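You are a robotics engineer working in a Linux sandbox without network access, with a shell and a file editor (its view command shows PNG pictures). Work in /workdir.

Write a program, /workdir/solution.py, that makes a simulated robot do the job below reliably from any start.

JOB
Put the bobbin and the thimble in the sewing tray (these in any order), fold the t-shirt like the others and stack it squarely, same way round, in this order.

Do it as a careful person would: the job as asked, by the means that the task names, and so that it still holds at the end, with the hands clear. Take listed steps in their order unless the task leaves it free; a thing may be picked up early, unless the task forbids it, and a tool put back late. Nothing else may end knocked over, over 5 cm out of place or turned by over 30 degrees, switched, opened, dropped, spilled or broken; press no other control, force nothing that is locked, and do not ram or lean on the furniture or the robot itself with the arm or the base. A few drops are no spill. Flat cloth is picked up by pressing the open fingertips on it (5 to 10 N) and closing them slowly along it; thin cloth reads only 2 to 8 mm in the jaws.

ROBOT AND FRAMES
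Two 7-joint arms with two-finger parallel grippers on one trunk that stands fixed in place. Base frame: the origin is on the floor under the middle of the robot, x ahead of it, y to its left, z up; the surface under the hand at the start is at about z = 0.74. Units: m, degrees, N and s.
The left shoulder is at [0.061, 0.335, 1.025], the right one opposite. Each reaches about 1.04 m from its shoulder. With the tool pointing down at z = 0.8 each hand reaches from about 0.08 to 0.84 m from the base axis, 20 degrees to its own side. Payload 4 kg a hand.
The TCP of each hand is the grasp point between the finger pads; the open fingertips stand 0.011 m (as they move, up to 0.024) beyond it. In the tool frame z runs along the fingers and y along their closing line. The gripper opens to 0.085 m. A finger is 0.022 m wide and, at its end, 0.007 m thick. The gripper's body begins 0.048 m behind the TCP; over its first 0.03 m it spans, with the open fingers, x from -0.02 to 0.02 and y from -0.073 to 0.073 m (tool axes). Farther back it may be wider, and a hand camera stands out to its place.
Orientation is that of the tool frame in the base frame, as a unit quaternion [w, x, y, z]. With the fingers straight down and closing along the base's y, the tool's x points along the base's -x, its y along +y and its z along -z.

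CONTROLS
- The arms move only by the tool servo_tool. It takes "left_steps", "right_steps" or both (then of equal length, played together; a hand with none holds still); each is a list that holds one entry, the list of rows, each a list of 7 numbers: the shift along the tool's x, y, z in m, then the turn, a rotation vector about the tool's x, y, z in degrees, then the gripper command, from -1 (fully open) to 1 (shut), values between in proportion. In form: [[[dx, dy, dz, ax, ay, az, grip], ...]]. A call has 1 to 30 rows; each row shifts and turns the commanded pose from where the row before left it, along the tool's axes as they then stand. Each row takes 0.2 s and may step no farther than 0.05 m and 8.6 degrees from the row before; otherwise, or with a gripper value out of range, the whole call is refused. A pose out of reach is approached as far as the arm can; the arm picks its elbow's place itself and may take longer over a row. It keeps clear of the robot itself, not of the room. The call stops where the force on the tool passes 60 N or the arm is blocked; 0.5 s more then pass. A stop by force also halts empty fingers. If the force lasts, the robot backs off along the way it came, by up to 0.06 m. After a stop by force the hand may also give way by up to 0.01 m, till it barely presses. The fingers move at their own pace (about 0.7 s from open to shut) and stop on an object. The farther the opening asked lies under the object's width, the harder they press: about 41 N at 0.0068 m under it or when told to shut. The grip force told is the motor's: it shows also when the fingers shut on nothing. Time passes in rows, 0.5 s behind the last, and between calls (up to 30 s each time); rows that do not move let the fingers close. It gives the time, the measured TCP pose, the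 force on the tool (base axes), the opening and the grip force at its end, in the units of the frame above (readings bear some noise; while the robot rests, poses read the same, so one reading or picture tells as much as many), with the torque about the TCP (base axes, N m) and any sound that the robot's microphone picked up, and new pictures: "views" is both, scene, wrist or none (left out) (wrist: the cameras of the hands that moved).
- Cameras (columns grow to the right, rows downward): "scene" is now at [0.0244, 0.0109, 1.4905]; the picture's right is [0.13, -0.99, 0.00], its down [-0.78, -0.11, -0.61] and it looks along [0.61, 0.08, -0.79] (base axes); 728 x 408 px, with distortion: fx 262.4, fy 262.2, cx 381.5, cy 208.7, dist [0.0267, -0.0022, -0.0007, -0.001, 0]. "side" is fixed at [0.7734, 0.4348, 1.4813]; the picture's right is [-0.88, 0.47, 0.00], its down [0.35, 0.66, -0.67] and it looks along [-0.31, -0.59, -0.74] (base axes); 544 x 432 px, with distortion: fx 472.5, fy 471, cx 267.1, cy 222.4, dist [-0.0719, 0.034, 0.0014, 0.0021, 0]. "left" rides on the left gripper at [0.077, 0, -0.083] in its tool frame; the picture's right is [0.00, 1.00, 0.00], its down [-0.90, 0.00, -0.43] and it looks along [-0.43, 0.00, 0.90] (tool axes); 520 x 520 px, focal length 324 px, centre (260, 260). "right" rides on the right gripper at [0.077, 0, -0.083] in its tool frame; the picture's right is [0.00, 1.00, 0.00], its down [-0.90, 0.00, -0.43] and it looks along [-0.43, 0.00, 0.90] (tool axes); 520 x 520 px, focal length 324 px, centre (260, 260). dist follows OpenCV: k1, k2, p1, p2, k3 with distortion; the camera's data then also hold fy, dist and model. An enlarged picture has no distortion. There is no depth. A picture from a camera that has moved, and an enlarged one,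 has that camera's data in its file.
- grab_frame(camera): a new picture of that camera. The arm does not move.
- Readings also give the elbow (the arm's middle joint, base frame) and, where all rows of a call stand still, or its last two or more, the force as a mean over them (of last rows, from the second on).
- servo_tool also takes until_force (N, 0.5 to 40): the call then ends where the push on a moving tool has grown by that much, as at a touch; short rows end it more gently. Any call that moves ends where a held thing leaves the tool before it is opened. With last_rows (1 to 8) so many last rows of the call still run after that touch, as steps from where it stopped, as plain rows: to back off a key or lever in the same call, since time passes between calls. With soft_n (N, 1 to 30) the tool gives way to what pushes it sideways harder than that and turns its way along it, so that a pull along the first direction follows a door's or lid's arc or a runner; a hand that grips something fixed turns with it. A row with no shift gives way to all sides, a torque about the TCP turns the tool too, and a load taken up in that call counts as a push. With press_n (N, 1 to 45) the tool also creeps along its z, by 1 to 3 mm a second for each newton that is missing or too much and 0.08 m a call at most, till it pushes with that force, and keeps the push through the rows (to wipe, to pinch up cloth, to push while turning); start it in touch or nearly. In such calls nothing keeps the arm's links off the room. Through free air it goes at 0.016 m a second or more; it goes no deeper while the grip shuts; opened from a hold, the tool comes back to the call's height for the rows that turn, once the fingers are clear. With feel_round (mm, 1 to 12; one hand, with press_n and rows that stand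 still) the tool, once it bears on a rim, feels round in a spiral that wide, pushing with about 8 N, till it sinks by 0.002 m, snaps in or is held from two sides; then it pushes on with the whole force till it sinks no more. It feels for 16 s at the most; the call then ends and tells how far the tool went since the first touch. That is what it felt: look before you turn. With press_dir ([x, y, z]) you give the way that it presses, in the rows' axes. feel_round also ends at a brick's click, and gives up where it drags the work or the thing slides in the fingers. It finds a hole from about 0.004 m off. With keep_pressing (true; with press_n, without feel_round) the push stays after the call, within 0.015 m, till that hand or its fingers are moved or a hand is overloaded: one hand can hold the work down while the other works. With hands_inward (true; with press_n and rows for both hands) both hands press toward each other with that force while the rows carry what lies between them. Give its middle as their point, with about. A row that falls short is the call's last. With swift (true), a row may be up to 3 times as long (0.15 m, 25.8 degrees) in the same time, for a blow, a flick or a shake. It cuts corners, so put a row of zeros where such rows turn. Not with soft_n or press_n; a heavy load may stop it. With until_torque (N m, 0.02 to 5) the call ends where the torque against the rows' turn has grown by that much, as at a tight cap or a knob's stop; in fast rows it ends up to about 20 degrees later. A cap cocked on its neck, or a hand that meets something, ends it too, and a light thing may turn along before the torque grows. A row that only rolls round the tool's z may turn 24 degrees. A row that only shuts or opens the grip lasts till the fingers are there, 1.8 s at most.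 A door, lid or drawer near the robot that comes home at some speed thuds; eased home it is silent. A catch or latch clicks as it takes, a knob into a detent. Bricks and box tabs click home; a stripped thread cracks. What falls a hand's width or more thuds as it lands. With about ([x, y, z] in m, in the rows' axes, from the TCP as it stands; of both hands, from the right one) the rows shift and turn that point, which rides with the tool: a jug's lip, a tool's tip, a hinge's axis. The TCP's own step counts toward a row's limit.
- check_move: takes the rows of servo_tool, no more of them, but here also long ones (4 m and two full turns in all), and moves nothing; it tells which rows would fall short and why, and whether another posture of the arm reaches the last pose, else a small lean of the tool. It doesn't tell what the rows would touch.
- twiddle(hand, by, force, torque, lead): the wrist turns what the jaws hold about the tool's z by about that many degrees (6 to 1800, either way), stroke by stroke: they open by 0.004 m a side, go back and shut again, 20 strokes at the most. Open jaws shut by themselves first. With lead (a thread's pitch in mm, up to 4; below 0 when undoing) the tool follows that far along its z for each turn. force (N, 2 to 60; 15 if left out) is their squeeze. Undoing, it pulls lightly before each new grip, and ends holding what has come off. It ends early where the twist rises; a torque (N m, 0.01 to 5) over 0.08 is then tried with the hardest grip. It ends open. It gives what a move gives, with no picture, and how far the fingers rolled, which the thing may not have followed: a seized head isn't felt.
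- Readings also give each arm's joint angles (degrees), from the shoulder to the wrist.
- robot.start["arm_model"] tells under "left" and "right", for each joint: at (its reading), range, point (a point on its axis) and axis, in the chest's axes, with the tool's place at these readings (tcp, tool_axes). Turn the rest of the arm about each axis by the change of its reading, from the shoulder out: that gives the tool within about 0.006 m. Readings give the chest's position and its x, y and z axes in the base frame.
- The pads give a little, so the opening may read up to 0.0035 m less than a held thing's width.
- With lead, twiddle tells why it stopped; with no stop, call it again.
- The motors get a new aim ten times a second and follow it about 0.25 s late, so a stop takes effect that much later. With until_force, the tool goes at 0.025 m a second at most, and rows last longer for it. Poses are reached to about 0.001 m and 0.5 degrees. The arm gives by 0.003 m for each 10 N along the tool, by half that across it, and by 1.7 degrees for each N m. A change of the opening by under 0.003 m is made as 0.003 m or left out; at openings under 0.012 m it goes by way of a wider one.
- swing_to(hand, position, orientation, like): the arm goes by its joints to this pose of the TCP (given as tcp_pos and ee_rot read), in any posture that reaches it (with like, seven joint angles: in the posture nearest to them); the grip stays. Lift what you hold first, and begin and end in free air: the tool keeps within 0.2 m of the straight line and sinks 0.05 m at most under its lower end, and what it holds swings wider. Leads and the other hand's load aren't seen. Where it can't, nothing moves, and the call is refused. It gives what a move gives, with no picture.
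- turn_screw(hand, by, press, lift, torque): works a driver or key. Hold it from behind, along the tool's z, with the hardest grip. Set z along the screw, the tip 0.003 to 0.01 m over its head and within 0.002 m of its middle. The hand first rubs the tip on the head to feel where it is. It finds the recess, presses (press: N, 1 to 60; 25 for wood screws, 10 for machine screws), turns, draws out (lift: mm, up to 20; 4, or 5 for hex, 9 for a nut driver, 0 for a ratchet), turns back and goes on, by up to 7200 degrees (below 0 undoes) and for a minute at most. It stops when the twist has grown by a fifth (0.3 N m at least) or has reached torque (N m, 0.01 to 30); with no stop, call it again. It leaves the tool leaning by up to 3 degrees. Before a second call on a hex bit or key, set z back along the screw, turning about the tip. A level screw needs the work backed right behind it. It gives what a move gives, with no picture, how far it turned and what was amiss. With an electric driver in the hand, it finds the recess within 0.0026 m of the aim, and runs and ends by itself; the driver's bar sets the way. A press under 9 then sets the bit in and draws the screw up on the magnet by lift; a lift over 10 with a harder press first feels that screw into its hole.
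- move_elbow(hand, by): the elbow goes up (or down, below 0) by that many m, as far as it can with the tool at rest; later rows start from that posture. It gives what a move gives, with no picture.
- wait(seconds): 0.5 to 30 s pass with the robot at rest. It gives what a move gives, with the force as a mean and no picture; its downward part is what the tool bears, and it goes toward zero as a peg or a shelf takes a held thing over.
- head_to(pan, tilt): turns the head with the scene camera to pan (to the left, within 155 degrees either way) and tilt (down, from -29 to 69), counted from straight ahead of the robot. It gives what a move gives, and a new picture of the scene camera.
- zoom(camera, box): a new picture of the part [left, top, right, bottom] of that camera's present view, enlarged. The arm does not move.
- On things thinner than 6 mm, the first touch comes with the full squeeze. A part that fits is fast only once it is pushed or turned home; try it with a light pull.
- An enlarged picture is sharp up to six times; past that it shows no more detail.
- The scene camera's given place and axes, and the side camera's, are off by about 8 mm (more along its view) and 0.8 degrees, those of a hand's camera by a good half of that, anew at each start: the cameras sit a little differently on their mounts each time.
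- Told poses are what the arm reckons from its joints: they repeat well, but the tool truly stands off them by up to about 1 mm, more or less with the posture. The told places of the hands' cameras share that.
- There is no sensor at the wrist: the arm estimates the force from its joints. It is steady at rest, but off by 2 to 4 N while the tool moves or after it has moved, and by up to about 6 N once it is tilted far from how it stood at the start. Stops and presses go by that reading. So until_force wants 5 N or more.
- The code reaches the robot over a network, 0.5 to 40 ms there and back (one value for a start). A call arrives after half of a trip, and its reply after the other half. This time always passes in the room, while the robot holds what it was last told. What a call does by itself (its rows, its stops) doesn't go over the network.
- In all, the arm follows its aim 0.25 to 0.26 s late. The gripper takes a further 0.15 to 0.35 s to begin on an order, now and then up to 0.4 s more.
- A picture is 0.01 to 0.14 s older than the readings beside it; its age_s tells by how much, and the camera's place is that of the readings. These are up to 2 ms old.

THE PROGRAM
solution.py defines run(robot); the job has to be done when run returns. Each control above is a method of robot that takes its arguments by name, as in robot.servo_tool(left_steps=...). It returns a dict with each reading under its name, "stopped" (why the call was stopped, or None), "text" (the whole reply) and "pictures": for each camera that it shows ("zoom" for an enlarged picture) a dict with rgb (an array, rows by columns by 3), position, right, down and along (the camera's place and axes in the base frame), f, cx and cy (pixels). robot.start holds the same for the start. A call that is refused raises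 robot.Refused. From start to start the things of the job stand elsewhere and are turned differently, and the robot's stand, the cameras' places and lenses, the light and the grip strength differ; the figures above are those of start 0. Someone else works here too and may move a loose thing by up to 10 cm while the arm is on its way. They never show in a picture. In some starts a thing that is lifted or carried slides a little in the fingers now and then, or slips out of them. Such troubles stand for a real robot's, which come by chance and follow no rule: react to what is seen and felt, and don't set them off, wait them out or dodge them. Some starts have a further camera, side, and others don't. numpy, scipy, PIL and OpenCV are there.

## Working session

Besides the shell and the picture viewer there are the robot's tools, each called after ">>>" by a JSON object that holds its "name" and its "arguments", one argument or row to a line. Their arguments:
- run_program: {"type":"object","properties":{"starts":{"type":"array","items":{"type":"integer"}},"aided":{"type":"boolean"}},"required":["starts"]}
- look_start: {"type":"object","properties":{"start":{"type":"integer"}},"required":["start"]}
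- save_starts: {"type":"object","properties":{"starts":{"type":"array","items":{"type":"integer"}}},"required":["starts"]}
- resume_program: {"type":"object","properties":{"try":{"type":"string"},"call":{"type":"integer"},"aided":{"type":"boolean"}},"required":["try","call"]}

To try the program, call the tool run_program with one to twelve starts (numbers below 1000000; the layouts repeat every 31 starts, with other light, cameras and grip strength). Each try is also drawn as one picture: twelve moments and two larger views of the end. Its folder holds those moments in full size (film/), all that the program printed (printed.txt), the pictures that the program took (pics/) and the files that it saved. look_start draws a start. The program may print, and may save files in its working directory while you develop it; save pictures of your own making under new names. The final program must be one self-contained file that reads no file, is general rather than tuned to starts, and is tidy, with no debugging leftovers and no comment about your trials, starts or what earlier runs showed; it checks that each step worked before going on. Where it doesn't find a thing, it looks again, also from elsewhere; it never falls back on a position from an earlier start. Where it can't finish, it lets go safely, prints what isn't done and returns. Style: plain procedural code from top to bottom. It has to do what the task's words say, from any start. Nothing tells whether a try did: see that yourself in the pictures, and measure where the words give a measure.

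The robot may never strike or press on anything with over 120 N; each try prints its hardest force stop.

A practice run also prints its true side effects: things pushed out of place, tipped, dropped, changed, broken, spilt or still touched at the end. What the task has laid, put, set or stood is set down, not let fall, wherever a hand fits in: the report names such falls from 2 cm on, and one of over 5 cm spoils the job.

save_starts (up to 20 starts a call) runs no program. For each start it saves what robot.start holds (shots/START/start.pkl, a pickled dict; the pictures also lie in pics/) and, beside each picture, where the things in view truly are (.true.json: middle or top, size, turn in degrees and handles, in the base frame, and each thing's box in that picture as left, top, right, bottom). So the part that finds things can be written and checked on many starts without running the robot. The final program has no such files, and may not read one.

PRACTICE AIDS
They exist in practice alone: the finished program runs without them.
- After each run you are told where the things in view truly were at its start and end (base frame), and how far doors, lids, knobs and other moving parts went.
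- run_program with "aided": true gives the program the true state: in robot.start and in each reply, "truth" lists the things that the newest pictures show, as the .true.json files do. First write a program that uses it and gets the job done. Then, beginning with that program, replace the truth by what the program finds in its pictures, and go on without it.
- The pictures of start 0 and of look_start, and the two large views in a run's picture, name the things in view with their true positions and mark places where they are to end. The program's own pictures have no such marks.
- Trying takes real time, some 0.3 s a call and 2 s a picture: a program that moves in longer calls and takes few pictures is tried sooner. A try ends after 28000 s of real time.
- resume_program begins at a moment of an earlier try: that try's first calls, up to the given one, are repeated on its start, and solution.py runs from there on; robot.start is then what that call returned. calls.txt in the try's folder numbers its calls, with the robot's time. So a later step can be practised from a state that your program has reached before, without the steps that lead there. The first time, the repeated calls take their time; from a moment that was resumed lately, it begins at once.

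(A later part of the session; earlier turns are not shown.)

```bash
cd /workdir; cat src/e_shirt*
```

```text
# ---------------------------------------------------------------- seeing the shirt

# The flat shirt's outline in shirt coordinates: across from its middle line, and up from its hem.
HALF_SHIRT = np.array([(0.117, 0), (0.121, 0.1), (0.128, 0.188), (0.165, 0.18), (0.206, 0.238), (0.12, 0.295), (0.046, 0.326), (0.018, 0.315)])
SHIRT = np.vstack([HALF_SHIRT, HALF_SHIRT[::-1] * [-1, 1]])
HEM_CORNER, SLEEVE_TIP = HALF_SHIRT[0], HALF_SHIRT[4]
SHIRT_MIDDLE = np.array([0, 0.16])

# A "lie" tells how the shirt lies: where the middle of its hem is, and the direction of its collar.


def placed(points, origin, angle):
    """Shirt coordinates on the table."""
    points = np.asarray(points, float)
    return origin + points[..., :1] * heading(angle - 90) + points[..., 1:2] * heading(angle)


def unplaced(points, origin, angle):
    return (points - origin) @ np.array([heading(angle - 90), heading(angle)]).T


def along_edges(polygon, gap=0.003):
    ends = np.roll(polygon, -1, 0)
    return np.vstack([between(a, b, max(int(norm(b - a) / gap), 1)) for a, b in zip(polygon, ends)])


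def shirt_outline(views, near, level, on_pile=False):
    """The outline of the largest piece of cloth near that place, anticlockwise in steps of 1 mm, or None."""
    grid = grid_round(near, 0.33, 0.001)
    cloth = agreed(views, "cloth", at_height(grid, level)) > 0.5 if views else np.zeros(grid.shape[:2], bool)
    cloth &= on_table(grid, 0.05) > 0
    if not on_pile:
        hidden = True
        for view in views:
            gaps = [box_gap(behind(view, grid, level, height), state["pile"]) for height in (0.005, PILE_HEIGHT)]
            hidden &= (np.minimum(*gaps) < 0.006) | np.isnan(sample(view, "cloth", at_height(grid, level)))
        cloth &= ~hidden
    cloth = cv2.morphologyEx(cloth.astype(np.uint8), cv2.MORPH_OPEN, np.ones((4, 4) if on_pile else (5, 5)))
    outlines = [o for o in cv2.findContours(cloth, cv2.RETR_EXTERNAL, cv2.CHAIN_APPROX_NONE)[0] if cv2.contourArea(o) > 5000]
    if not outlines:
        return None
    columns, rows = max(outlines, key=cv2.contourArea)[:, 0].T
    points = ndimage.gaussian_filter1d(grid[rows, columns], 1.2, axis=0, mode="wrap")
    if cv2.contourArea(points.astype(np.float32), oriented=True) < 0:
        points = points[::-1]
    run = np.r_[0, np.cumsum(norm(np.diff(points, axis=0)))]
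    return np.stack([np.interp(np.arange(0, run[-1], 0.001), run, values) for values in points.T], -1)


def find_heap(views):
    """Where the unfolded shirt lies, or else where to look for it."""
    outline = shirt_outline(views, state["middle"], 0.003)
    return state["middle"] if outline is None else outline.mean(0)


def see_shirt(robot, near, angle, distance, level, on_pile=False):
    """Looks at the shirt from both sides of that direction, and from elsewhere if need be. Gives outline and views."""
    for wider in (0.0, 0.1, 0.2):
        views = []
        for side in (-1, 1):
            way = side * heading(angle + 450 * wider)
            views += look(robot, near + (0.03 + wider) * way, distance, angle, -12 * way)
        outline = shirt_outline(views, near, level, on_pile)
        if outline is not None:
            return outline, views
    raise GiveUp("the shirt is not to be seen")


def fit_shape(shape, outline, lie=None):
    """Lays the shape's points on the outline, from the given lie or else from all round. Gives the lie and how far
    each point is from the outline."""
    tree, fits = cKDTree(outline), []
    starts = [lie] if lie else [(outline.mean(0) - placed(shape.mean(0), 0, a), a) for a in np.arange(0.0, 360.0, 30.0)]
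    for origin, angle in starts:
        for _ in range(40):
            points = placed(shape, origin, angle)
            misses, nearest = tree.query(points)
            weights = 1 / (1 + (misses / (2 * np.median(misses) + 0.001)) ** 2)
            a, b = np.average(points, 0, weights), np.average(outline[nearest], 0, weights)
            p, q = points - a, outline[nearest] - b
            change = np.degrees(np.arctan2(weights @ (p[:, 0] * q[:, 1] - p[:, 1] * q[:, 0]), weights @ (p * q).sum(1)))
            origin, angle = placed(origin - a, b, change + 90), angle + change
        fits.append((misses.mean() + cKDTree(points).query(outline[::3])[0].mean(), (origin, wrap(angle)), misses))
    return min(fits, key=lambda fit: fit[0])[1:]


def corners_of(outline, span=18):
    """The outline's outward corners, sharpest first: how far it turns there, its tip and its two edges' directions."""
    back, ahead = np.roll(outline, span, 0) - outline, np.roll(outline, -span, 0) - outline
    turns = wrap(bearing(ahead) - bearing(-back))
    peaks = np.nonzero((turns == ndimage.maximum_filter1d(turns, 2 * span, mode="wrap")) & (turns > 35))[0]
    corners = []
    for i in peaks[np.argsort(-turns[peaks])]:
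        edges = [bearing(outline[(i + way * (span + 4)) % len(outline)] - outline[(i + way * 4) % len(outline)]) for way in (-1, 1)]
        corners.append((turns[i], outline[i], edges))
    return corners


# A "bite" is a place to pinch an edge: the middle between the open fingers, the direction out of the cloth, and the
# opening. The outer finger comes down just beside the cloth.

def bite_at(outline, point, outward, width, deeper=0.0):
    local = unplaced(outline, point, outward)
    near = (abs(local[:, 0]) < 0.005) & (abs(local[:, 1]) < 0.035)
    edge = local[near, 1][np.argsort(abs(local[near, 1]))[:10]].mean() if near.any() else 0.0
    return point + (edge + 0.003 - deeper - width / 2) * heading(outward), outward, width


def corner_bites(outline, corner, width, inset, deeper=0.0):
    """The bites on the two edges of a corner."""
    _, tip, edges = corner
    return [bite_at(outline, tip + inset * heading(edge), edge + way, width, deeper) for edge, way in zip(edges, (90, -90))]


def crowding(bite):
    """A cost for a bite whose outer finger comes down close to the tray or the pile."""
    place, outward, width = bite
    finger = place + (width / 2 + 0.012) * heading(outward) + np.outer([-0.012, 0.012], heading(outward + 90))
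    return 1500 * max(0.015 - min(box_gap(finger, state[name]).min() for name in ("tray", "pile")), 0)


def seen_closer(views, outline, corner):
    """The outline and the corner as the camera nearest to that corner shows them."""
    view = min(views, key=lambda view: norm(view["position"][:2] - corner[1]))
    own = shirt_outline([view], outline.mean(0), 0.003)
    same = [other for other in corners_of(own) if norm(other[1] - corner[1]) < 0.012] if own is not None else []
    return (own, same[0]) if same else (outline, corner)


# ---------------------------------------------------------------- holding cloth

HOLDING = 0.00135            # the least opening of fingers that have cloth between them

# For each hand, and the shirt's near side (-1) or far side (1): how far from the middle line the hand folds it, and
# how far the hand goes toward the collar meanwhile to keep the side taut.
CREASES = {("left", -1): (0.1, 0.0), ("right", -1): (0.069, 0.0), ("left", 1): (0.095, 0.009), ("right", 1): (0.07, -0.009)}


def pinch(robot, hand, where, bite, force=7):
    """Presses the open fingers on the cloth and shuts them; after a miss, again a little farther in."""
    _, outward, width = bite
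    for attempt in range(3):
        if attempt:
            width, where = width + 0.005, where - np.r_[T("redeep", 0.005) * heading(outward), 0, 0, 0, 0]
            hold_still(robot, {hand: width})
            glide(robot, {hand: [raised(here(hand), 0.015), raised(where, 0.015), where]}, 0.02)
        hold_still(robot, {hand: width}, 2, press_n=force + 2 * attempt)
        shot(robot, hand)  #D
        hold_still(robot, {hand: 0}, press_n=force + 2 * attempt)
        shot(robot, hand)  #D
        glide(robot, {hand: [raised(here(hand), 0.006)]})
        trace("pinch", hand, here(hand), opening(hand), state["now"][hand + "_grip_force"])  #D
        if opening(hand) >= HOLDING:
            return True
    return False


def taking_keys(bite, first, away, height):
    """The four keys by which one of two hands comes to its bite: the first hand pinches at key 1, the second at
    key 3, and each keeps off in the direction away meanwhile."""
    place, outward, _ = bite
    yaw, aside = outward + 90, place + 0.05 * away
    if first:
        return [key(place, 0.11, yaw, LOOSE), key(place, height, yaw, PINCH),
                key(place, height + 0.006, yaw, LOOSE), key(place, height + 0.006, yaw, LOOSE)]
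    return [key(aside, 0.14, yaw, FREE), key(aside, 0.12, yaw, FREE), key(place, 0.06, yaw, LOOSE), key(place, height, yaw, PINCH)]


def take_cloth(robot, route, bites, burrowing=()):
    """Sets out on a route that begins with the taking keys, and pinches. A burrowing hand comes in low from beside
    its bite, under what overhangs it. Gives the route's spots, or None after a miss."""
    spots = set_out(robot, route)
    hold_still(robot, {hand: bites[hand][route[3][hand]][2] for hand in spots})
    for hand, (first, last) in zip(spots, ((1, 2), (2, 4))):
        where = spots[hand][last - 1]
        lean = norm(where[4:])
        where[:3] += np.r_[0.007 * where[4:] / max(lean, 15), 0.011 * np.sin(np.radians(lean))]
        bite = bites[hand][route[3][hand]]
        where[4:6] -= T("tilt", 4) * (hand in burrowing) * heading(bite[1])
        beside = np.r_[0.014 * (hand in burrowing) * heading(bite[1]), 0, 0, 0, 0]
        coming = np.array([raised(beside, 0.03), raised(beside, T("bh", 0.008)), raised(0 * beside, T("bh", 0.008))])
        legs = {h: np.insert(way, -1, way[-1] + coming * (h == hand), 0) for h, way in stretch_of(spots, first, last).items()}
        if glide(robot, legs) or here(hand)[2] > where[2] + 0.02 or not pinch(robot, hand, where, bite):
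            let_go(robot, spots)
            return None
    return spots


def carry(robot, goals, step=0.03):
    """Moves hands that hold cloth; tells whether all still do at the end."""
    stopped = glide(robot, goals, step)
    trace("carry", stopped, [opening(hand) for hand in goals])  #D
    return not stopped and all(opening(hand) > HOLDING / 2 for hand in goals)


def let_go(robot, hands, onward=None, width=0.02):
    """Opens the fingers a little and leaves by the given spots, or else straight up."""
    hold_still(robot, {hand: width for hand in hands})
    glide(robot, onward or {hand: [raised(here(hand), max(TABLE_Z + 0.1 - here(hand)[2], 0.02))] for hand in hands}, 0.025)
    hold_still(robot, {hand: 0.06 for hand in hands})


def leaving_keys(last, comb=None, rise=0.01):
    """Back along the fingers or else low along the level vector comb, to lay the pinched edge down; then up."""
    back = drawn_back(last, 0.025) if comb is None else raised(last, rise) + np.r_[comb, np.zeros(7)]
    return [back, np.r_[back[:2], back[2] + 0.11, back[3:6], FREE]]


def folding_keys(hand, start, lie, side, yaw, twist, lean):
    """The keys that carry the sleeve (left hand) or the hem's corner (right hand) from its place in the flat shirt
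    over onto the back, and leave it there. The hand twists on the way, as the edge that it holds does."""
    heights = {"left": (0.06, 0.072, 0.048, 0.028), "right": (0.03, 0.04, 0.03, 0.016)}[hand]
    crease, stretch = T("creases", CREASES)[hand, side]
    across, up = unplaced(start, *lie)
    end, outward = placed((2 * side * crease - across, up + stretch), *lie), side * heading(lie[1] - 90)
    keys = [key(start + (end - start) * share, height, yaw + twist * share, give, part * lean * outward) for height, (share, part, give) in
            zip(heights, ((0.25, 0.15, STEADY), (0.5, 0.45, STEADY), (0.8, 0.85, STEADY), (1, 1, FIRM)))]
    return keys + leaving_keys(keys[-1], -0.025 * outward if (hand, side) == ("right", 1) else None, 0.0)


# ---------------------------------------------------------------- laying the shirt out

GRIPS = np.array([(-0.194, 0.239), (-0.106, 0.011)])      # where a sleeve and the hem below it are held
OVERSHOOT = np.array([(0.024, 0), (0.01, 0)])             # how much farther off than these the shirt comes to lie
HANG = 0.395                 # height of the hands from which the shirt just reaches the table


def free_room(points, overhang=0.0):
    """How far the points lie inside the free part of the table."""
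    return np.minimum.reduce([on_table(points, overhang), on_table(points, None) - 0.04, clutter_gap(points),
                              box_gap(points, state["tray"]), box_gap(points, state["pile"])])


def choose_lies():
    """Lies that have room for the shirt within good reach, the best first. The near sleeve needs no table under it."""
    angle = state["table"][0]
    centres = grid_round(state["middle"], 0.45, 0.007).reshape(-1, 2)
    centres = centres[(on_table(centres) > 0.09) & (free_room(centres) > 0.09)]
    rim, fits = np.maximum(along_edges(SHIRT, 0.015), [-0.125, 0]) - SHIRT_MIDDLE, []
    rim = np.vstack([rim, 0.6 * rim[::4]])
    for a in angle + np.arange(45.0, 136.0, 5.0):
        points = placed(rim, centres[:, None], a)
        room = free_room(points, np.maximum(-rim[:, 0] - 0.085, 0)).min(1)
        dragged = free_room(points[:, rim[:, 0] > 0] + 0.25 * rim[rim[:, 0] > 0, :1] * heading(a - 80)).min(1)
        start = placed(GRIPS - SHIRT_MIDDLE, centres[:, None], a) + (HANG + 0.04) * heading(a - 80)
        swept = np.minimum(on_table(start, None) - 0.04, clutter_gap(start) - 0.05).min(1)
        far = [norm(placed(point - SHIRT_MIDDLE, centres, a) - shoulder(hand)) for hand, point in zip(HANDS, (SLEEVE_TIP, HEM_CORNER))]
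        hem = norm(placed((0.06, 0) - SHIRT_MIDDLE, centres, a) - shoulder("left"))
        near = norm(placed(GRIPS - SHIRT_MIDDLE, centres[:, None], a)).min(1)
        cost = 100 * np.maximum(0.012 - room, 0) + 20 * np.maximum(0.03 - room, 0) + 400 * np.maximum(-room, 0)
        cost -= 60 * np.minimum(swept, 0) + 60 * np.minimum(dragged, 0)
        cost += sum((np.maximum(reach - 0.68, 0) / 0.12) ** 2 for reach in far + [hem])
        cost += 60 * np.maximum(0.035 - free_room(placed(HEM_CORNER + (0.015, 0.01) - SHIRT_MIDDLE, centres, a)), 0)
        cost += (np.maximum(T("near", 0.32) - near, 0) / 0.05) ** 2 + ((a - angle - 90) / 30) ** 2
        best = cost.argmin()
        fits.append((cost[best], centres[best] - 0.16 * heading(a), a, room[best], dragged[best], swept[best]))
    fits.sort(key=lambda fit: fit[0])
    trace("lies", fits[0])  #D
    return [fit[1:3] for fit in fits[:5]]


def plan_laying(bites, lie):
    """A way that takes the shirt by a sleeve and the hem below it, lets it hang out, lays it down toward the robot
    and folds the side that it holds onto the back."""
    places = np.array([bites[hand][0][0] for hand in HANDS])
    line, middle = bearing(places[0] - places[1]), places.mean(0)
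    ends = placed(GRIPS - OVERSHOOT, *lie)
    halfway = heading(line + wrap(bearing(ends[0] - ends[1]) - line) / 2)
    far = heading(lie[1] - 80)
    lower = ends @ far - (ends @ far).min()
    drag, options = T("drag", 0.04), {}
    for i, (hand, side, outward) in enumerate(zip(HANDS, (1, -1), (33, 90))):
        keys = taking_keys(bites[hand][0], i == 0, side * heading(line), 0.004)
        yaw, top, turned = keys[0][3], HANG - lower[i], wrap(lie[1] + outward - bites[hand][0][1])
        turned += T("tw", (57, 45))[0] * (i == 0)
        keys += [key(middle + side * 0.47 * norm(ends[0] - ends[1]) * halfway - 0.04 * far, 0.19, yaw + turned / 2, LOOSE),
                 key(middle + ends[i] - ends.mean(0), top + 0.03, yaw + turned, FREE),
                 key(ends[i] + (top + drag) * far, top + 0.02, yaw + turned, FREE),
                 key(ends[i] + (top + drag * 0.6) * far, top, yaw + turned, FREE)]
        for height in (0.2, 0.11, 0.035):
            hanging = max(height - lower[i], 0)
            keys.append(key(ends[i] + (hanging * (1 if height > 0.05 else 0.5) + drag * 0.6 * height / HANG) * far, 0.01 + hanging, yaw + turned, LOOSE if height > 0.05 else STEADY))
        options[hand] = [(0, keys + folding_keys(hand, placed(GRIPS[i], *lie), lie, -1, yaw + turned, T("tw", (57, 45))[1] * (i == 0), 45))]
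    return plan(options)


def lay_out(robot, route, bites):
    spots = take_cloth(robot, route, bites, ["left"])
    if spots is None:
        return
    if carry(robot, stretch_of(spots, 4, 7), 0.04):
        note(robot.wait(seconds=3.5))
        if carry(robot, stretch_of(spots, 7, 11), 0.026) and carry(robot, stretch_of(spots, 11, 15), 0.02):
            return let_go(robot, HANDS, stretch_of(spots, 15))
    glide(robot, stretch_of(spots, 10, 11), 0.03)
    let_go(robot, HANDS)


def spread_shirt(robot):
    """Gets the shirt to lie flat on its front with its near side folded in. Gives its lie and outline."""
    lies = choose_lies()
    near, rim = state["heap"], along_edges(SHIRT)
    rim = rim[rim[:, 0] > -0.055]
    for attempt in range(4):
        outline, views = see_shirt(robot, near, state["table"][0] + 90, 0.3, 0.003)
        corners = corners_of(outline)
        pairs = [(a, b) for a, b in itertools.permutations(corners[:5], 2)
                 if (a[1] - b[1]) @ heading(state["table"][0] + 90) > 0 and norm(a[1] - b[1]) > 0.12]
        if not pairs:
            raise GiveUp("the shirt shows no corners to take it by")
        pair = max(pairs, key=lambda pair: pair[0][0] + pair[1][0] - 300 * (pair[0][1] + pair[1][1]) @ heading(state["table"][0]))
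        trace_top("heap", views, outline, [c[1] for c in pair], [c[0] for c in corners])  #D
        bites = {hand: corner_bites(*seen_closer(views, outline, corner), *sizes)[:1]
                 for hand, corner, sizes in zip(HANDS, pair, (T("lb", (0.023, 0.011, 0.001)), (0.028, 0.013, 0.0)))}
        for lie in lies:
            route = plan_laying(bites, lie)
            trace_route("lay", route)  #D
            if route[0] < UNSAFE:
                break
        lay_out(robot, route, bites)
        outline, views = see_shirt(robot, placed(SHIRT_MIDDLE + (0.05, 0), *lie), lie[1], 0.4, 0.004)
        lie, misses = fit_shape(rim, outline, lie)
        trace_top("side-1", views, outline, placed(rim, *lie), (lie, misses.mean(), misses.max(), widths_of(outline, lie, np.arange(0.02, 0.3, 0.045)).T))  #D
        if T("stop", 0) == 2: raise GiveUp("stop")  #D
        if misses.mean() < 0.012:
            return lie, outline
        near = outline.mean(0)
    raise GiveUp("the shirt would not lie flat")
```

```bash
cd /workdir; cat src/e_zfold.py src/f_run.py
```

```text
# ---------------------------------------------------------------- folding

SCOOP_LEAN = 55.0            # how far the hand leans to slide a finger under the folded shirt
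FAIR = 12.0                  # the cost of a way that needs no awkward leans


def pat(robot, pats, height):
    """Presses the cloth down to that height with the open fingertips. Each pat is a place, the direction of the line
    through both fingers and their opening."""
    routes = []
    for hand in sorted(HANDS, key=lambda h: norm(pats[0][0] - shoulder(h))):
        keys = [key(place, height + up, direction + 90, give) for place, direction, _ in pats
                for up, give in ((0.045, FIRM), (0, PINCH), (0.045, FIRM))]
        routes.append(plan({hand: [(0, [raised(keys[0], 0.05)] + keys + [raised(keys[-1], 0.05)])]}))
        if routes[-1][0] < 10:
            break
    route = min(routes, key=lambda route: route[0])
    trace("pat", route[0], route[3])  #D
    if route[0] >= UNSAFE:
        return
    (hand, way), = set_out(robot, route).items()
    for i, (_, _, width) in enumerate(pats):
        above, down, up = way[3 * i + 1:3 * i + 4]
        down[2] += tip_beyond_tcp(width) - TIP + 0.011 * np.sin(np.radians(norm(down[4:])))
        state["grip"][hand] = grip_for(width)
        glide(robot, {hand: [above, raised(down, 0.015)]}, 0.02)
        glide(robot, {hand: [raised(down, -0.004)]}, 0.005, until_force=T("patn", 9))
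        glide(robot, {hand: [up]})
    glide(robot, {hand: way[-1:]})


def fold_side(robot, lie, outline):
    """Folds the far side of the shirt, with its sleeve, onto the back."""
    corners, bites, starts = corners_of(outline), {}, {}
    # Where each corner can be taken: the direction of an edge, how far along it, the direction out of it, the hand's
    # twist during the fold, and a cost.
    edges = {"left": ((-126, 0.013, -35, T("ftw", 0), 0), (147, 0.013, 57, -T("ftw", 0), 8)),
             "right": ((90, 0.013, 0, 0, 0), (90, 0.033, 0, 0, 6), (180, 0.013, -90, 0, 15))}
    for hand, point in zip(HANDS, (SLEEVE_TIP, HEM_CORNER)):
        flat = placed(point, *lie)
        tip = min(corners, key=lambda c: norm(c[1] - flat) - 0.0002 * c[0])[1]
        if norm(tip - flat) > 0.06:
            return False
        bites[hand] = [bite_at(outline, tip + inset * heading(lie[1] + along - 90), lie[1] + outward - 90, T("w1", 0.028))
                       for along, inset, outward, _, _ in edges[hand]]
        starts[hand] = [bite[0] + flat - tip for bite in bites[hand]]
    for lean in (45, 25):
        options = {hand: [] for hand in HANDS}
        for hand, away in zip(HANDS, (1, -1)):
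            for bite, start, (*_, twist, cost) in zip(bites[hand], starts[hand], edges[hand]):
                keys = taking_keys(bite, hand == "left", away * heading(lie[1]), 0.004)
                yaw = keys[0][3]
                options[hand].append((cost + crowding(bite), keys + [key(start, 0.016, yaw, STEADY)] + folding_keys(hand, start, lie, 1, yaw, twist, lean)))
        route = plan(options)
        trace_route("side", route, bites)  #D
        if route[0] < UNSAFE:
            break
    spots = take_cloth(robot, route, bites)
    if spots is None:
        return False
    done = carry(robot, stretch_of(spots, 4, 9), 0.02)
    let_go(robot, HANDS, stretch_of(spots, 9) if done else None)
    return done


def widths_of(outline, lie, rows):
    """Where the cloth ends on either side, at these distances up from the hem."""
    local = unplaced(outline, *lie)
    bands = [local[abs(local[:, 1] - row) < 0.005, 0] for row in rows]
    return np.array([(band.min(), band.max()) if len(band) else (0.0, 0.0) for band in bands])


def squared_up(outline, lie):
    """The lie that runs up the middle of a folded piece from its lower end, and the piece's length and width."""
    ups = unplaced(outline, *lie)[:, 1]
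    rows = np.arange(ups.min() + 0.03, ups.max() - 0.035, 0.005)
    widths = widths_of(outline, lie, rows)
    slope, offset = np.polyfit(rows, widths.mean(1), 1)
    lie = placed((offset, 0), *lie), lie[1] - np.degrees(slope)
    local = unplaced(outline, *lie)
    ends = local[abs(abs(local[:, 0]) - 0.04) < 0.018, 1]
    low, high = np.median(ends[ends < rows.mean()]), np.percentile(ends[ends > rows.mean()], 75)
    return (placed((0, low), *lie), lie[1]), high - low, np.diff(widths).mean()


def fold_sides(robot, lie, outline):
    """Folds the shirt to a strip. Gives its lie and outline."""
    rim = along_edges(SHIRT)
    rim = rim[abs(rim[:, 0]) < 0.055]
    for _ in range(3):
        fold_side(robot, lie, outline)
        outline, views = see_shirt(robot, placed(SHIRT_MIDDLE, *lie), lie[1], 0.4, 0.006)
        widths = widths_of(outline, lie, np.arange(0.02, 0.3, 0.045))
        trace_top("side1", views, outline, placed(rim, *lie), (lie, widths.T))  #D
        if widths.max() < 0.12:
            return lie, outline
    raise GiveUp("the shirt's side would not fold")


def plan_slide(lie, goal, length):
    """A way that presses open fingertips on the folded shirt and slides it to the goal; a strip takes both hands."""
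    low, turned = 0.008 + tip_beyond_tcp(0.08) - TIP, wrap(goal[1] - lie[1])
    start, end = placed((0, length / 2), *lie), placed((0, length / 2), *goal)

    def options(along):
        stops = [(start + (end - start) * share + along * heading(lie[1] + turned * share), turned * share) for share in np.linspace(0, 1, 4)]
        steps = [(*stops[0], 0.13, LOOSE)] + [(*stop, 0.0, (20, 22, 2.5)) for stop in stops] + [(*stops[-1], 0.12, LOOSE)]
        return [(abs(more) / 20, [key(place, low + up, lie[1] + more + angle, give) for place, angle, up, give in steps]) for more in (0, 45, -45, 90)]

    if length > 0.25:
        return plan({"left": options(0.085), "right": options(-0.085)})
    return min((plan({hand: options(0.0)}) for hand in HANDS), key=lambda route: route[0])


def slide(robot, route):
    spots = set_out(robot, route)
    hold_still(robot, {hand: 0.08 for hand in spots})
    glide(robot, {hand: [raised(way[1], 0.035)] for hand, way in spots.items()})
    for hand, way in spots.items():
        glide(robot, {hand: [raised(way[1], -0.012)]}, 0.005, until_force=6)
        rise = 0.011 * np.sin(np.radians(norm(way[1:5, 4:])))
        way[1:5, 2] = here(hand)[2] + rise - rise[0]
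    glide(robot, stretch_of(spots, 2, 5), 0.012, press_n=6)
    trace("slid", [here(hand) - way[4] for hand, way in spots.items()])  #D
    glide(robot, {hand: [raised(here(hand), 0.04), way[5]] for hand, way in spots.items()})


def scooping_lack(folds, angle):
    """By how much the right arm lacks room to come in low at each of these places, heading that way."""
    ends = np.array([spot(fold, 0.03, angle - 270, SCOOP_LEAN * heading(angle)) for fold in folds])
    first, joints = easy_pose("right", ends[len(ends) // 2])
    figures = margins("right", joints, between(np.broadcast_to(first, ends.shape), ends, 5))[0][:, -1]
    return np.maximum(1.5 - figures, 0).sum(1)


def better_lies(lie, length):
    """Lies to which the strip or the folded shirt can be slid and where the hands have room to go on, the best first."""
    start = placed((0, length / 2), *lie)
    grid = grid_round(start, 0.27, 0.015).reshape(-1, 2)
    grid = grid[free_room(grid) > 0.08]
    rim, fits = along_edges(np.array([(1, 1), (-1, 1), (-1, -1), (1, -1)]) * [0.078, length / 2], 0.025), []
    first = min(free_room(placed(rim, start, lie[1])).min() - 0.004, 0.005)
    for angle in state["table"][0] + np.arange(30, 145, 8.0):
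        turned = wrap(angle - lie[1])
        room = np.min([free_room(placed(rim, (start + (grid - start) * share)[:, None], lie[1] + turned * share)).min(1) - need
                       for share, need in ((0.25, first), (0.5, first), (0.75, first), (1, 0.01))], 0)
        centres = grid[room >= 0]
        if not len(centres):
            continue
        ends = centres - length / 2 * heading(angle)
        cost = 2 * scooping_lack(ends + (length - 0.17) * heading(angle), angle)
        if length > 0.25:
            cost = np.minimum(cost, 3)
            for hand, side in zip(HANDS, (-1, 1)):
                corner = placed((side * 0.06, 0), ends, angle)
                cost += 60 * np.maximum(norm(corner - shoulder(hand)) - 0.7, 0) + 400 * np.maximum(0.025 - free_room(corner - 0.01 * heading(angle)), 0)
        cost += norm(centres - start) / 0.1 + abs(turned) / 40
        fits.append((cost.min(), ends[cost.argmin()], angle))
    return [fit[1:] for fit in sorted(fits, key=lambda fit: fit[0])[:4]]


def see_folded(robot, lie, length):
    """Looks at the strip or the folded shirt. Gives its lie, from its lower end to its collar, its length and outline."""
    outline, views = see_shirt(robot, placed((0, length / 2), *lie), lie[1], 0.4 if length > 0.25 else 0.33, 0.006 if length > 0.25 else 0.013)
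    lie, length, width = squared_up(outline, lie)
    trace_top("strip" if length > 0.25 else "bundle", views, outline, [lie[0]], lie, length, width)  #D
    return lie, length, outline


def make_room(robot, planner, lie, length, outline):
    """Plans the next step, and first slides the shirt to a better place if the step's cost here is more than fair.
    Gives the plan and the shirt's lie."""
    work = planner(lie, length, outline)
    for limit in (FAIR, UNSAFE):
        if work[0][0] < limit:
            break
        trace_route("first", work[0])  #D
        best = work[0][0] - 3, None, None
        for goal in better_lies(lie, length):
            cost = planner(goal, length, placed(unplaced(outline, *lie), *goal))[0][0]
            route = plan_slide(lie, goal, length) if cost < best[0] else None
            trace("goal", cost, goal, route and route[0])  #D
            if route and route[0] < UNSAFE and cost + route[0] / 10 < best[0]:
                best = cost + route[0] / 10, goal, route
            if best[0] < FAIR:
                break
        _, goal, route = best
        if not route:
            break
        trace_route("slide", route)  #D
        slide(robot, route)
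        lie, length, outline = see_folded(robot, goal, length)
        work = planner(lie, length, outline)
    return work, lie


def plan_hem(lie, length, outline):
    """A way that takes the hem with both hands and lays it below the collar. Also gives the bites."""
    up = heading(lie[1])
    options, bites = {}, {}
    for hand, side in zip(HANDS, (-1, 1)):
        edge = abs(widths_of(outline, lie, [0.02])[0, (side + 1) // 2])
        bites[hand] = [bite_at(outline, placed((side * across, along), *lie), lie[1] + 180 + side * turned, T("w2", 0.03))
                       for across, along, turned in ((edge - T("hin", 0.021), 0, 0), (edge - 0.012, 0.004, 40))]
        options[hand] = []
        for cost, bite in zip(T("hemcost", (0, 5)), bites[hand]):
            keys = taking_keys(bite, hand == "left", side * heading(lie[1] - 90), 0.008)
            across, along = unplaced(bite[0], *lie)
            across += side * T("spread", (0.004, 0.012))[side > 0]
            start, end = placed((across, along), *lie), placed((across, length - T("short", 0.02) - along), *lie)
            yaw, lean = keys[0][3], -35 * up
            keys += [key(start + (end - start) * share, height, yaw, STEADY, part * lean)
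                     for share, height, part in T("arc", ((0.12, 0.09, 0), (0.5, 0.14, 0.3), (0.86, 0.095, 0.8), (1, 0.026, 1)))]
            options[hand].append((cost + crowding(bite), keys + leaving_keys(keys[-1], 0.02 * up)))
    return plan(options), bites


def fold_hem(robot, lie, outline):
    """Folds the strip's lower half up over its upper half. Gives the lie, length and outline of the folded shirt."""
    lie, length, _ = squared_up(outline, lie)
    for _ in range(3):
        (route, bites), lie = make_room(robot, plan_hem, lie, length, outline)
        trace_route("hem", route, bites)  #D
        spots = take_cloth(robot, route, bites)
        if spots is not None:
            done = carry(robot, stretch_of(spots, 4, 8), 0.025)
            let_go(robot, HANDS, stretch_of(spots, 8) if done else None)
            lie, length = (placed((0, length - 0.17), *lie), lie[1]), 0.17
        lie, length, outline = see_folded(robot, lie, length)
        if length < 0.21:
            return lie, length, outline
    raise GiveUp("the shirt's hem would not fold")


# ---------------------------------------------------------------- stacking

def plan_stacking(lie, length, outline):
    """A way that slides one finger under the fold, lifts the shirt by it and lays it, turned over, on the pile."""
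    centre, angle, size = state["pile"]
    lie, centre = (placed((T("aside", 0.004), 0), *lie), lie[1]), placed((-T("aside", 0.004), 0), centre, angle)
    up, forward = heading(lie[1]), heading(angle)
    yaw, turned = lie[1] + 90, wrap(angle - lie[1] - 178)
    under, tilt = T("under", 0.015), SCOOP_LEAN
    held = under + 0.011
    hang = length - held + 0.015
    ahead, above = 0.025 * np.cos(np.radians(tilt)), 0.027 * np.sin(np.radians(tilt)) - 0.001
    keys = [key(lie[0] + (along + ahead) * up, height + above, yaw, give, part * tilt * up)
            for along, height, give, part in ((-0.012, 0.08, FIRM, 0.8), (-0.012, 0.006, (1, 2, 2), 1), (under, 0, (1, 2, 2), 1))]
    over = lie[0] + (length - 0.03) * up
    land, end, low = size[0] / 2 + T("land", 0.025), held - length / 2 + T("end", 0.015), T("low3", 0.02)
    keys += [key(lie[0] + (held + 0.025) * up, 0.085, yaw, LOOSE, tilt / 2 * up), key(over, hang + 0.015, yaw, LOOSE)]
    keys += [key(over + (centre + land * forward - over) * share, hang + 0.075, yaw + turned * share, FREE) for share in (0.2, 0.6)]
    lay = [(land, hang + 0.03, 0), (land - 0.005, hang - 0.005, 0.1)]
    lay += [(land + (end - land) * np.sin(a), low + (hang - 0.005 - low) * np.cos(a) ** 1.2, a / 1.57) for a in np.radians([30, 60, 90])]
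    routes = []
    for lean in T("lean3", (45, 28, 10)):
        laying = [key(centre + along * forward, PILE_HEIGHT + height, yaw + turned, (3, 5, 20), part * lean * forward) for along, height, part in lay]
        routes.append(plan({"right": [((45 - lean) / 10, keys + laying + leaving_keys(laying[-1], -(under + 0.01) * forward))]}))
        if routes[-1][0] < 8:
            break
    return min(routes, key=lambda route: route[0]), None


def scoop(robot, hand, way):
    """Feels for the table, slides the lower finger under the fold and shuts the hand. Tells whether it holds the shirt."""
    state["grip"][hand] = grip_for(0.04)
    glide(robot, {hand: way[1:2]}, 0.02)
    glide(robot, {hand: [raised(here(hand), -0.014)]}, 0.002, until_force=5)
    way[2, 2] = here(hand)[2] + 0.001
    glide(robot, {hand: way[2:3]}, 0.01)
    hold_still(robot, {hand: 0})
    trace("scooped", opening(hand), way[2])  #D
    return opening(hand) > 0.003


def stack(robot, lie, length, outline):
    """Takes the folded shirt by its fold and lays it on the pile, front up."""
    for _ in range(3):
        (route, _), lie = make_room(robot, plan_stacking, lie, length, outline)
        trace_route("stack", route)  #D
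        (hand, way), = set_out(robot, route).items()
        if scoop(robot, hand, way):
            break
        let_go(robot, [hand], {hand: [way[1], way[0]]}, 0.04)
        lie, length, outline = see_folded(robot, lie, length)
    else:
        raise GiveUp("the folded shirt could not be picked up")
    if not carry(robot, {hand: way[3:8]}, 0.03):
        raise GiveUp("the folded shirt was lost on its way to the pile")
    hold_still(robot, {hand: 0}, 3)
    carry(robot, {hand: way[8:12]}, 0.02)
    let_go(robot, [hand], {hand: way[12:]}, 0.03)


def follow_pile(robot):
    """Looks whether the pile's top shirt still lies where it did, and notes its new place if not."""
    before = centre, angle, size = state["pile"]
    see_again(robot, "pile")
    moved, turned = state["pile"][0] - centre, wrap(state["pile"][1] - angle, 90)
    trace("pile moved", moved, turned)  #D
    state["pile"] = (centre + moved, angle + turned, size) if norm(moved) > 0.008 or abs(turned) > 5 else before
    mark_obstacles()


def check_stack(robot):
    """Sees that the shirt lies squarely on the pile, front up."""
    centre, angle, size = state["pile"]
    views = [view for side in (-1, 1) for view in look(robot, centre, 0.34, None, 10 * side * heading(angle + 90))]
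    top = find_pile(views, centre, 0.2, PILE_HEIGHT + 0.02) if views else None
    trace("check", top and (unplaced(top[0], centre, angle), wrap(top[1] - angle), top[2], size))  #D
    if not top or norm(top[0] - centre) > 0.025 or abs(wrap(top[1] - angle, 90)) > 15 or abs(top[2] - size).max() > 0.035:
        raise GiveUp("the shirt does not lie squarely on the pile")


def smooth(robot):
    """Pats the shirt on the pile flat, from its middle to its fold."""
    centre, angle, _ = state["pile"]
    pats = T("pats", ((0.0, 0.0, 0.08), (0.0, -0.035, 0.03), (0.022, -0.035, 0.075), (-0.022, -0.035, 0.075), (0.022, -0.062, 0.075), (-0.022, -0.062, 0.075)))
    pat(robot, [(placed((across, along), centre, angle), angle + 90, width) for across, along, width in pats], PILE_HEIGHT + 0.002)


# ---------------------------------------------------------------- the job

def stand_clear(robot):
    """Sets down what a hand still holds, and takes both hands to their rests."""
    for hand in HANDS:
        if state["grip"][hand] > 0.9:
            if opening(hand) > HOLDING:
                touch_down(robot, hand, raised(here(hand), TABLE_Z + 0.01 - here(hand)[2]), 0.01, 6)
            let_go(robot, [hand], width=opening(hand) + 0.02)
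    if "rest" in state:
        travel(robot, {})


def run(robot):
    begin(robot)
    trace_begin(robot)  #D
    to_do = ["put the bobbin and the thimble in the tray", "fold the t-shirt", "stack it squarely"]
    try:
        views = survey(robot)
        state["heap"] = find_heap(views)
        if not T("noparts", 0):  #D
         put_parts_in_tray(robot, views)
        to_do.pop(0)
        lie, outline = spread_shirt(robot)
        lie, outline = fold_sides(robot, lie, outline)
        if T("stop", 0) == 3: raise GiveUp("stop")  #D
        lie, length, outline = fold_hem(robot, lie, outline)
        to_do.pop(0)
        follow_pile(robot)
        stack(robot, lie, length, outline)
        smooth(robot)
        trace_end(robot)  #D
        check_stack(robot)
    except (GiveUp, robot.Refused) as reason:
        print("Stopped, as %s. Not done: %s." % (reason, "; ".join(to_do)))
        trace("GIVEUP", reason)  #D
    except Exception: trace(traceback.format_exc()); print("EXC")  #D
    try:
        stand_clear(robot)
    except (GiveUp, robot.Refused) as reason:
        print("The hands are not back at rest, as %s." % reason)
```

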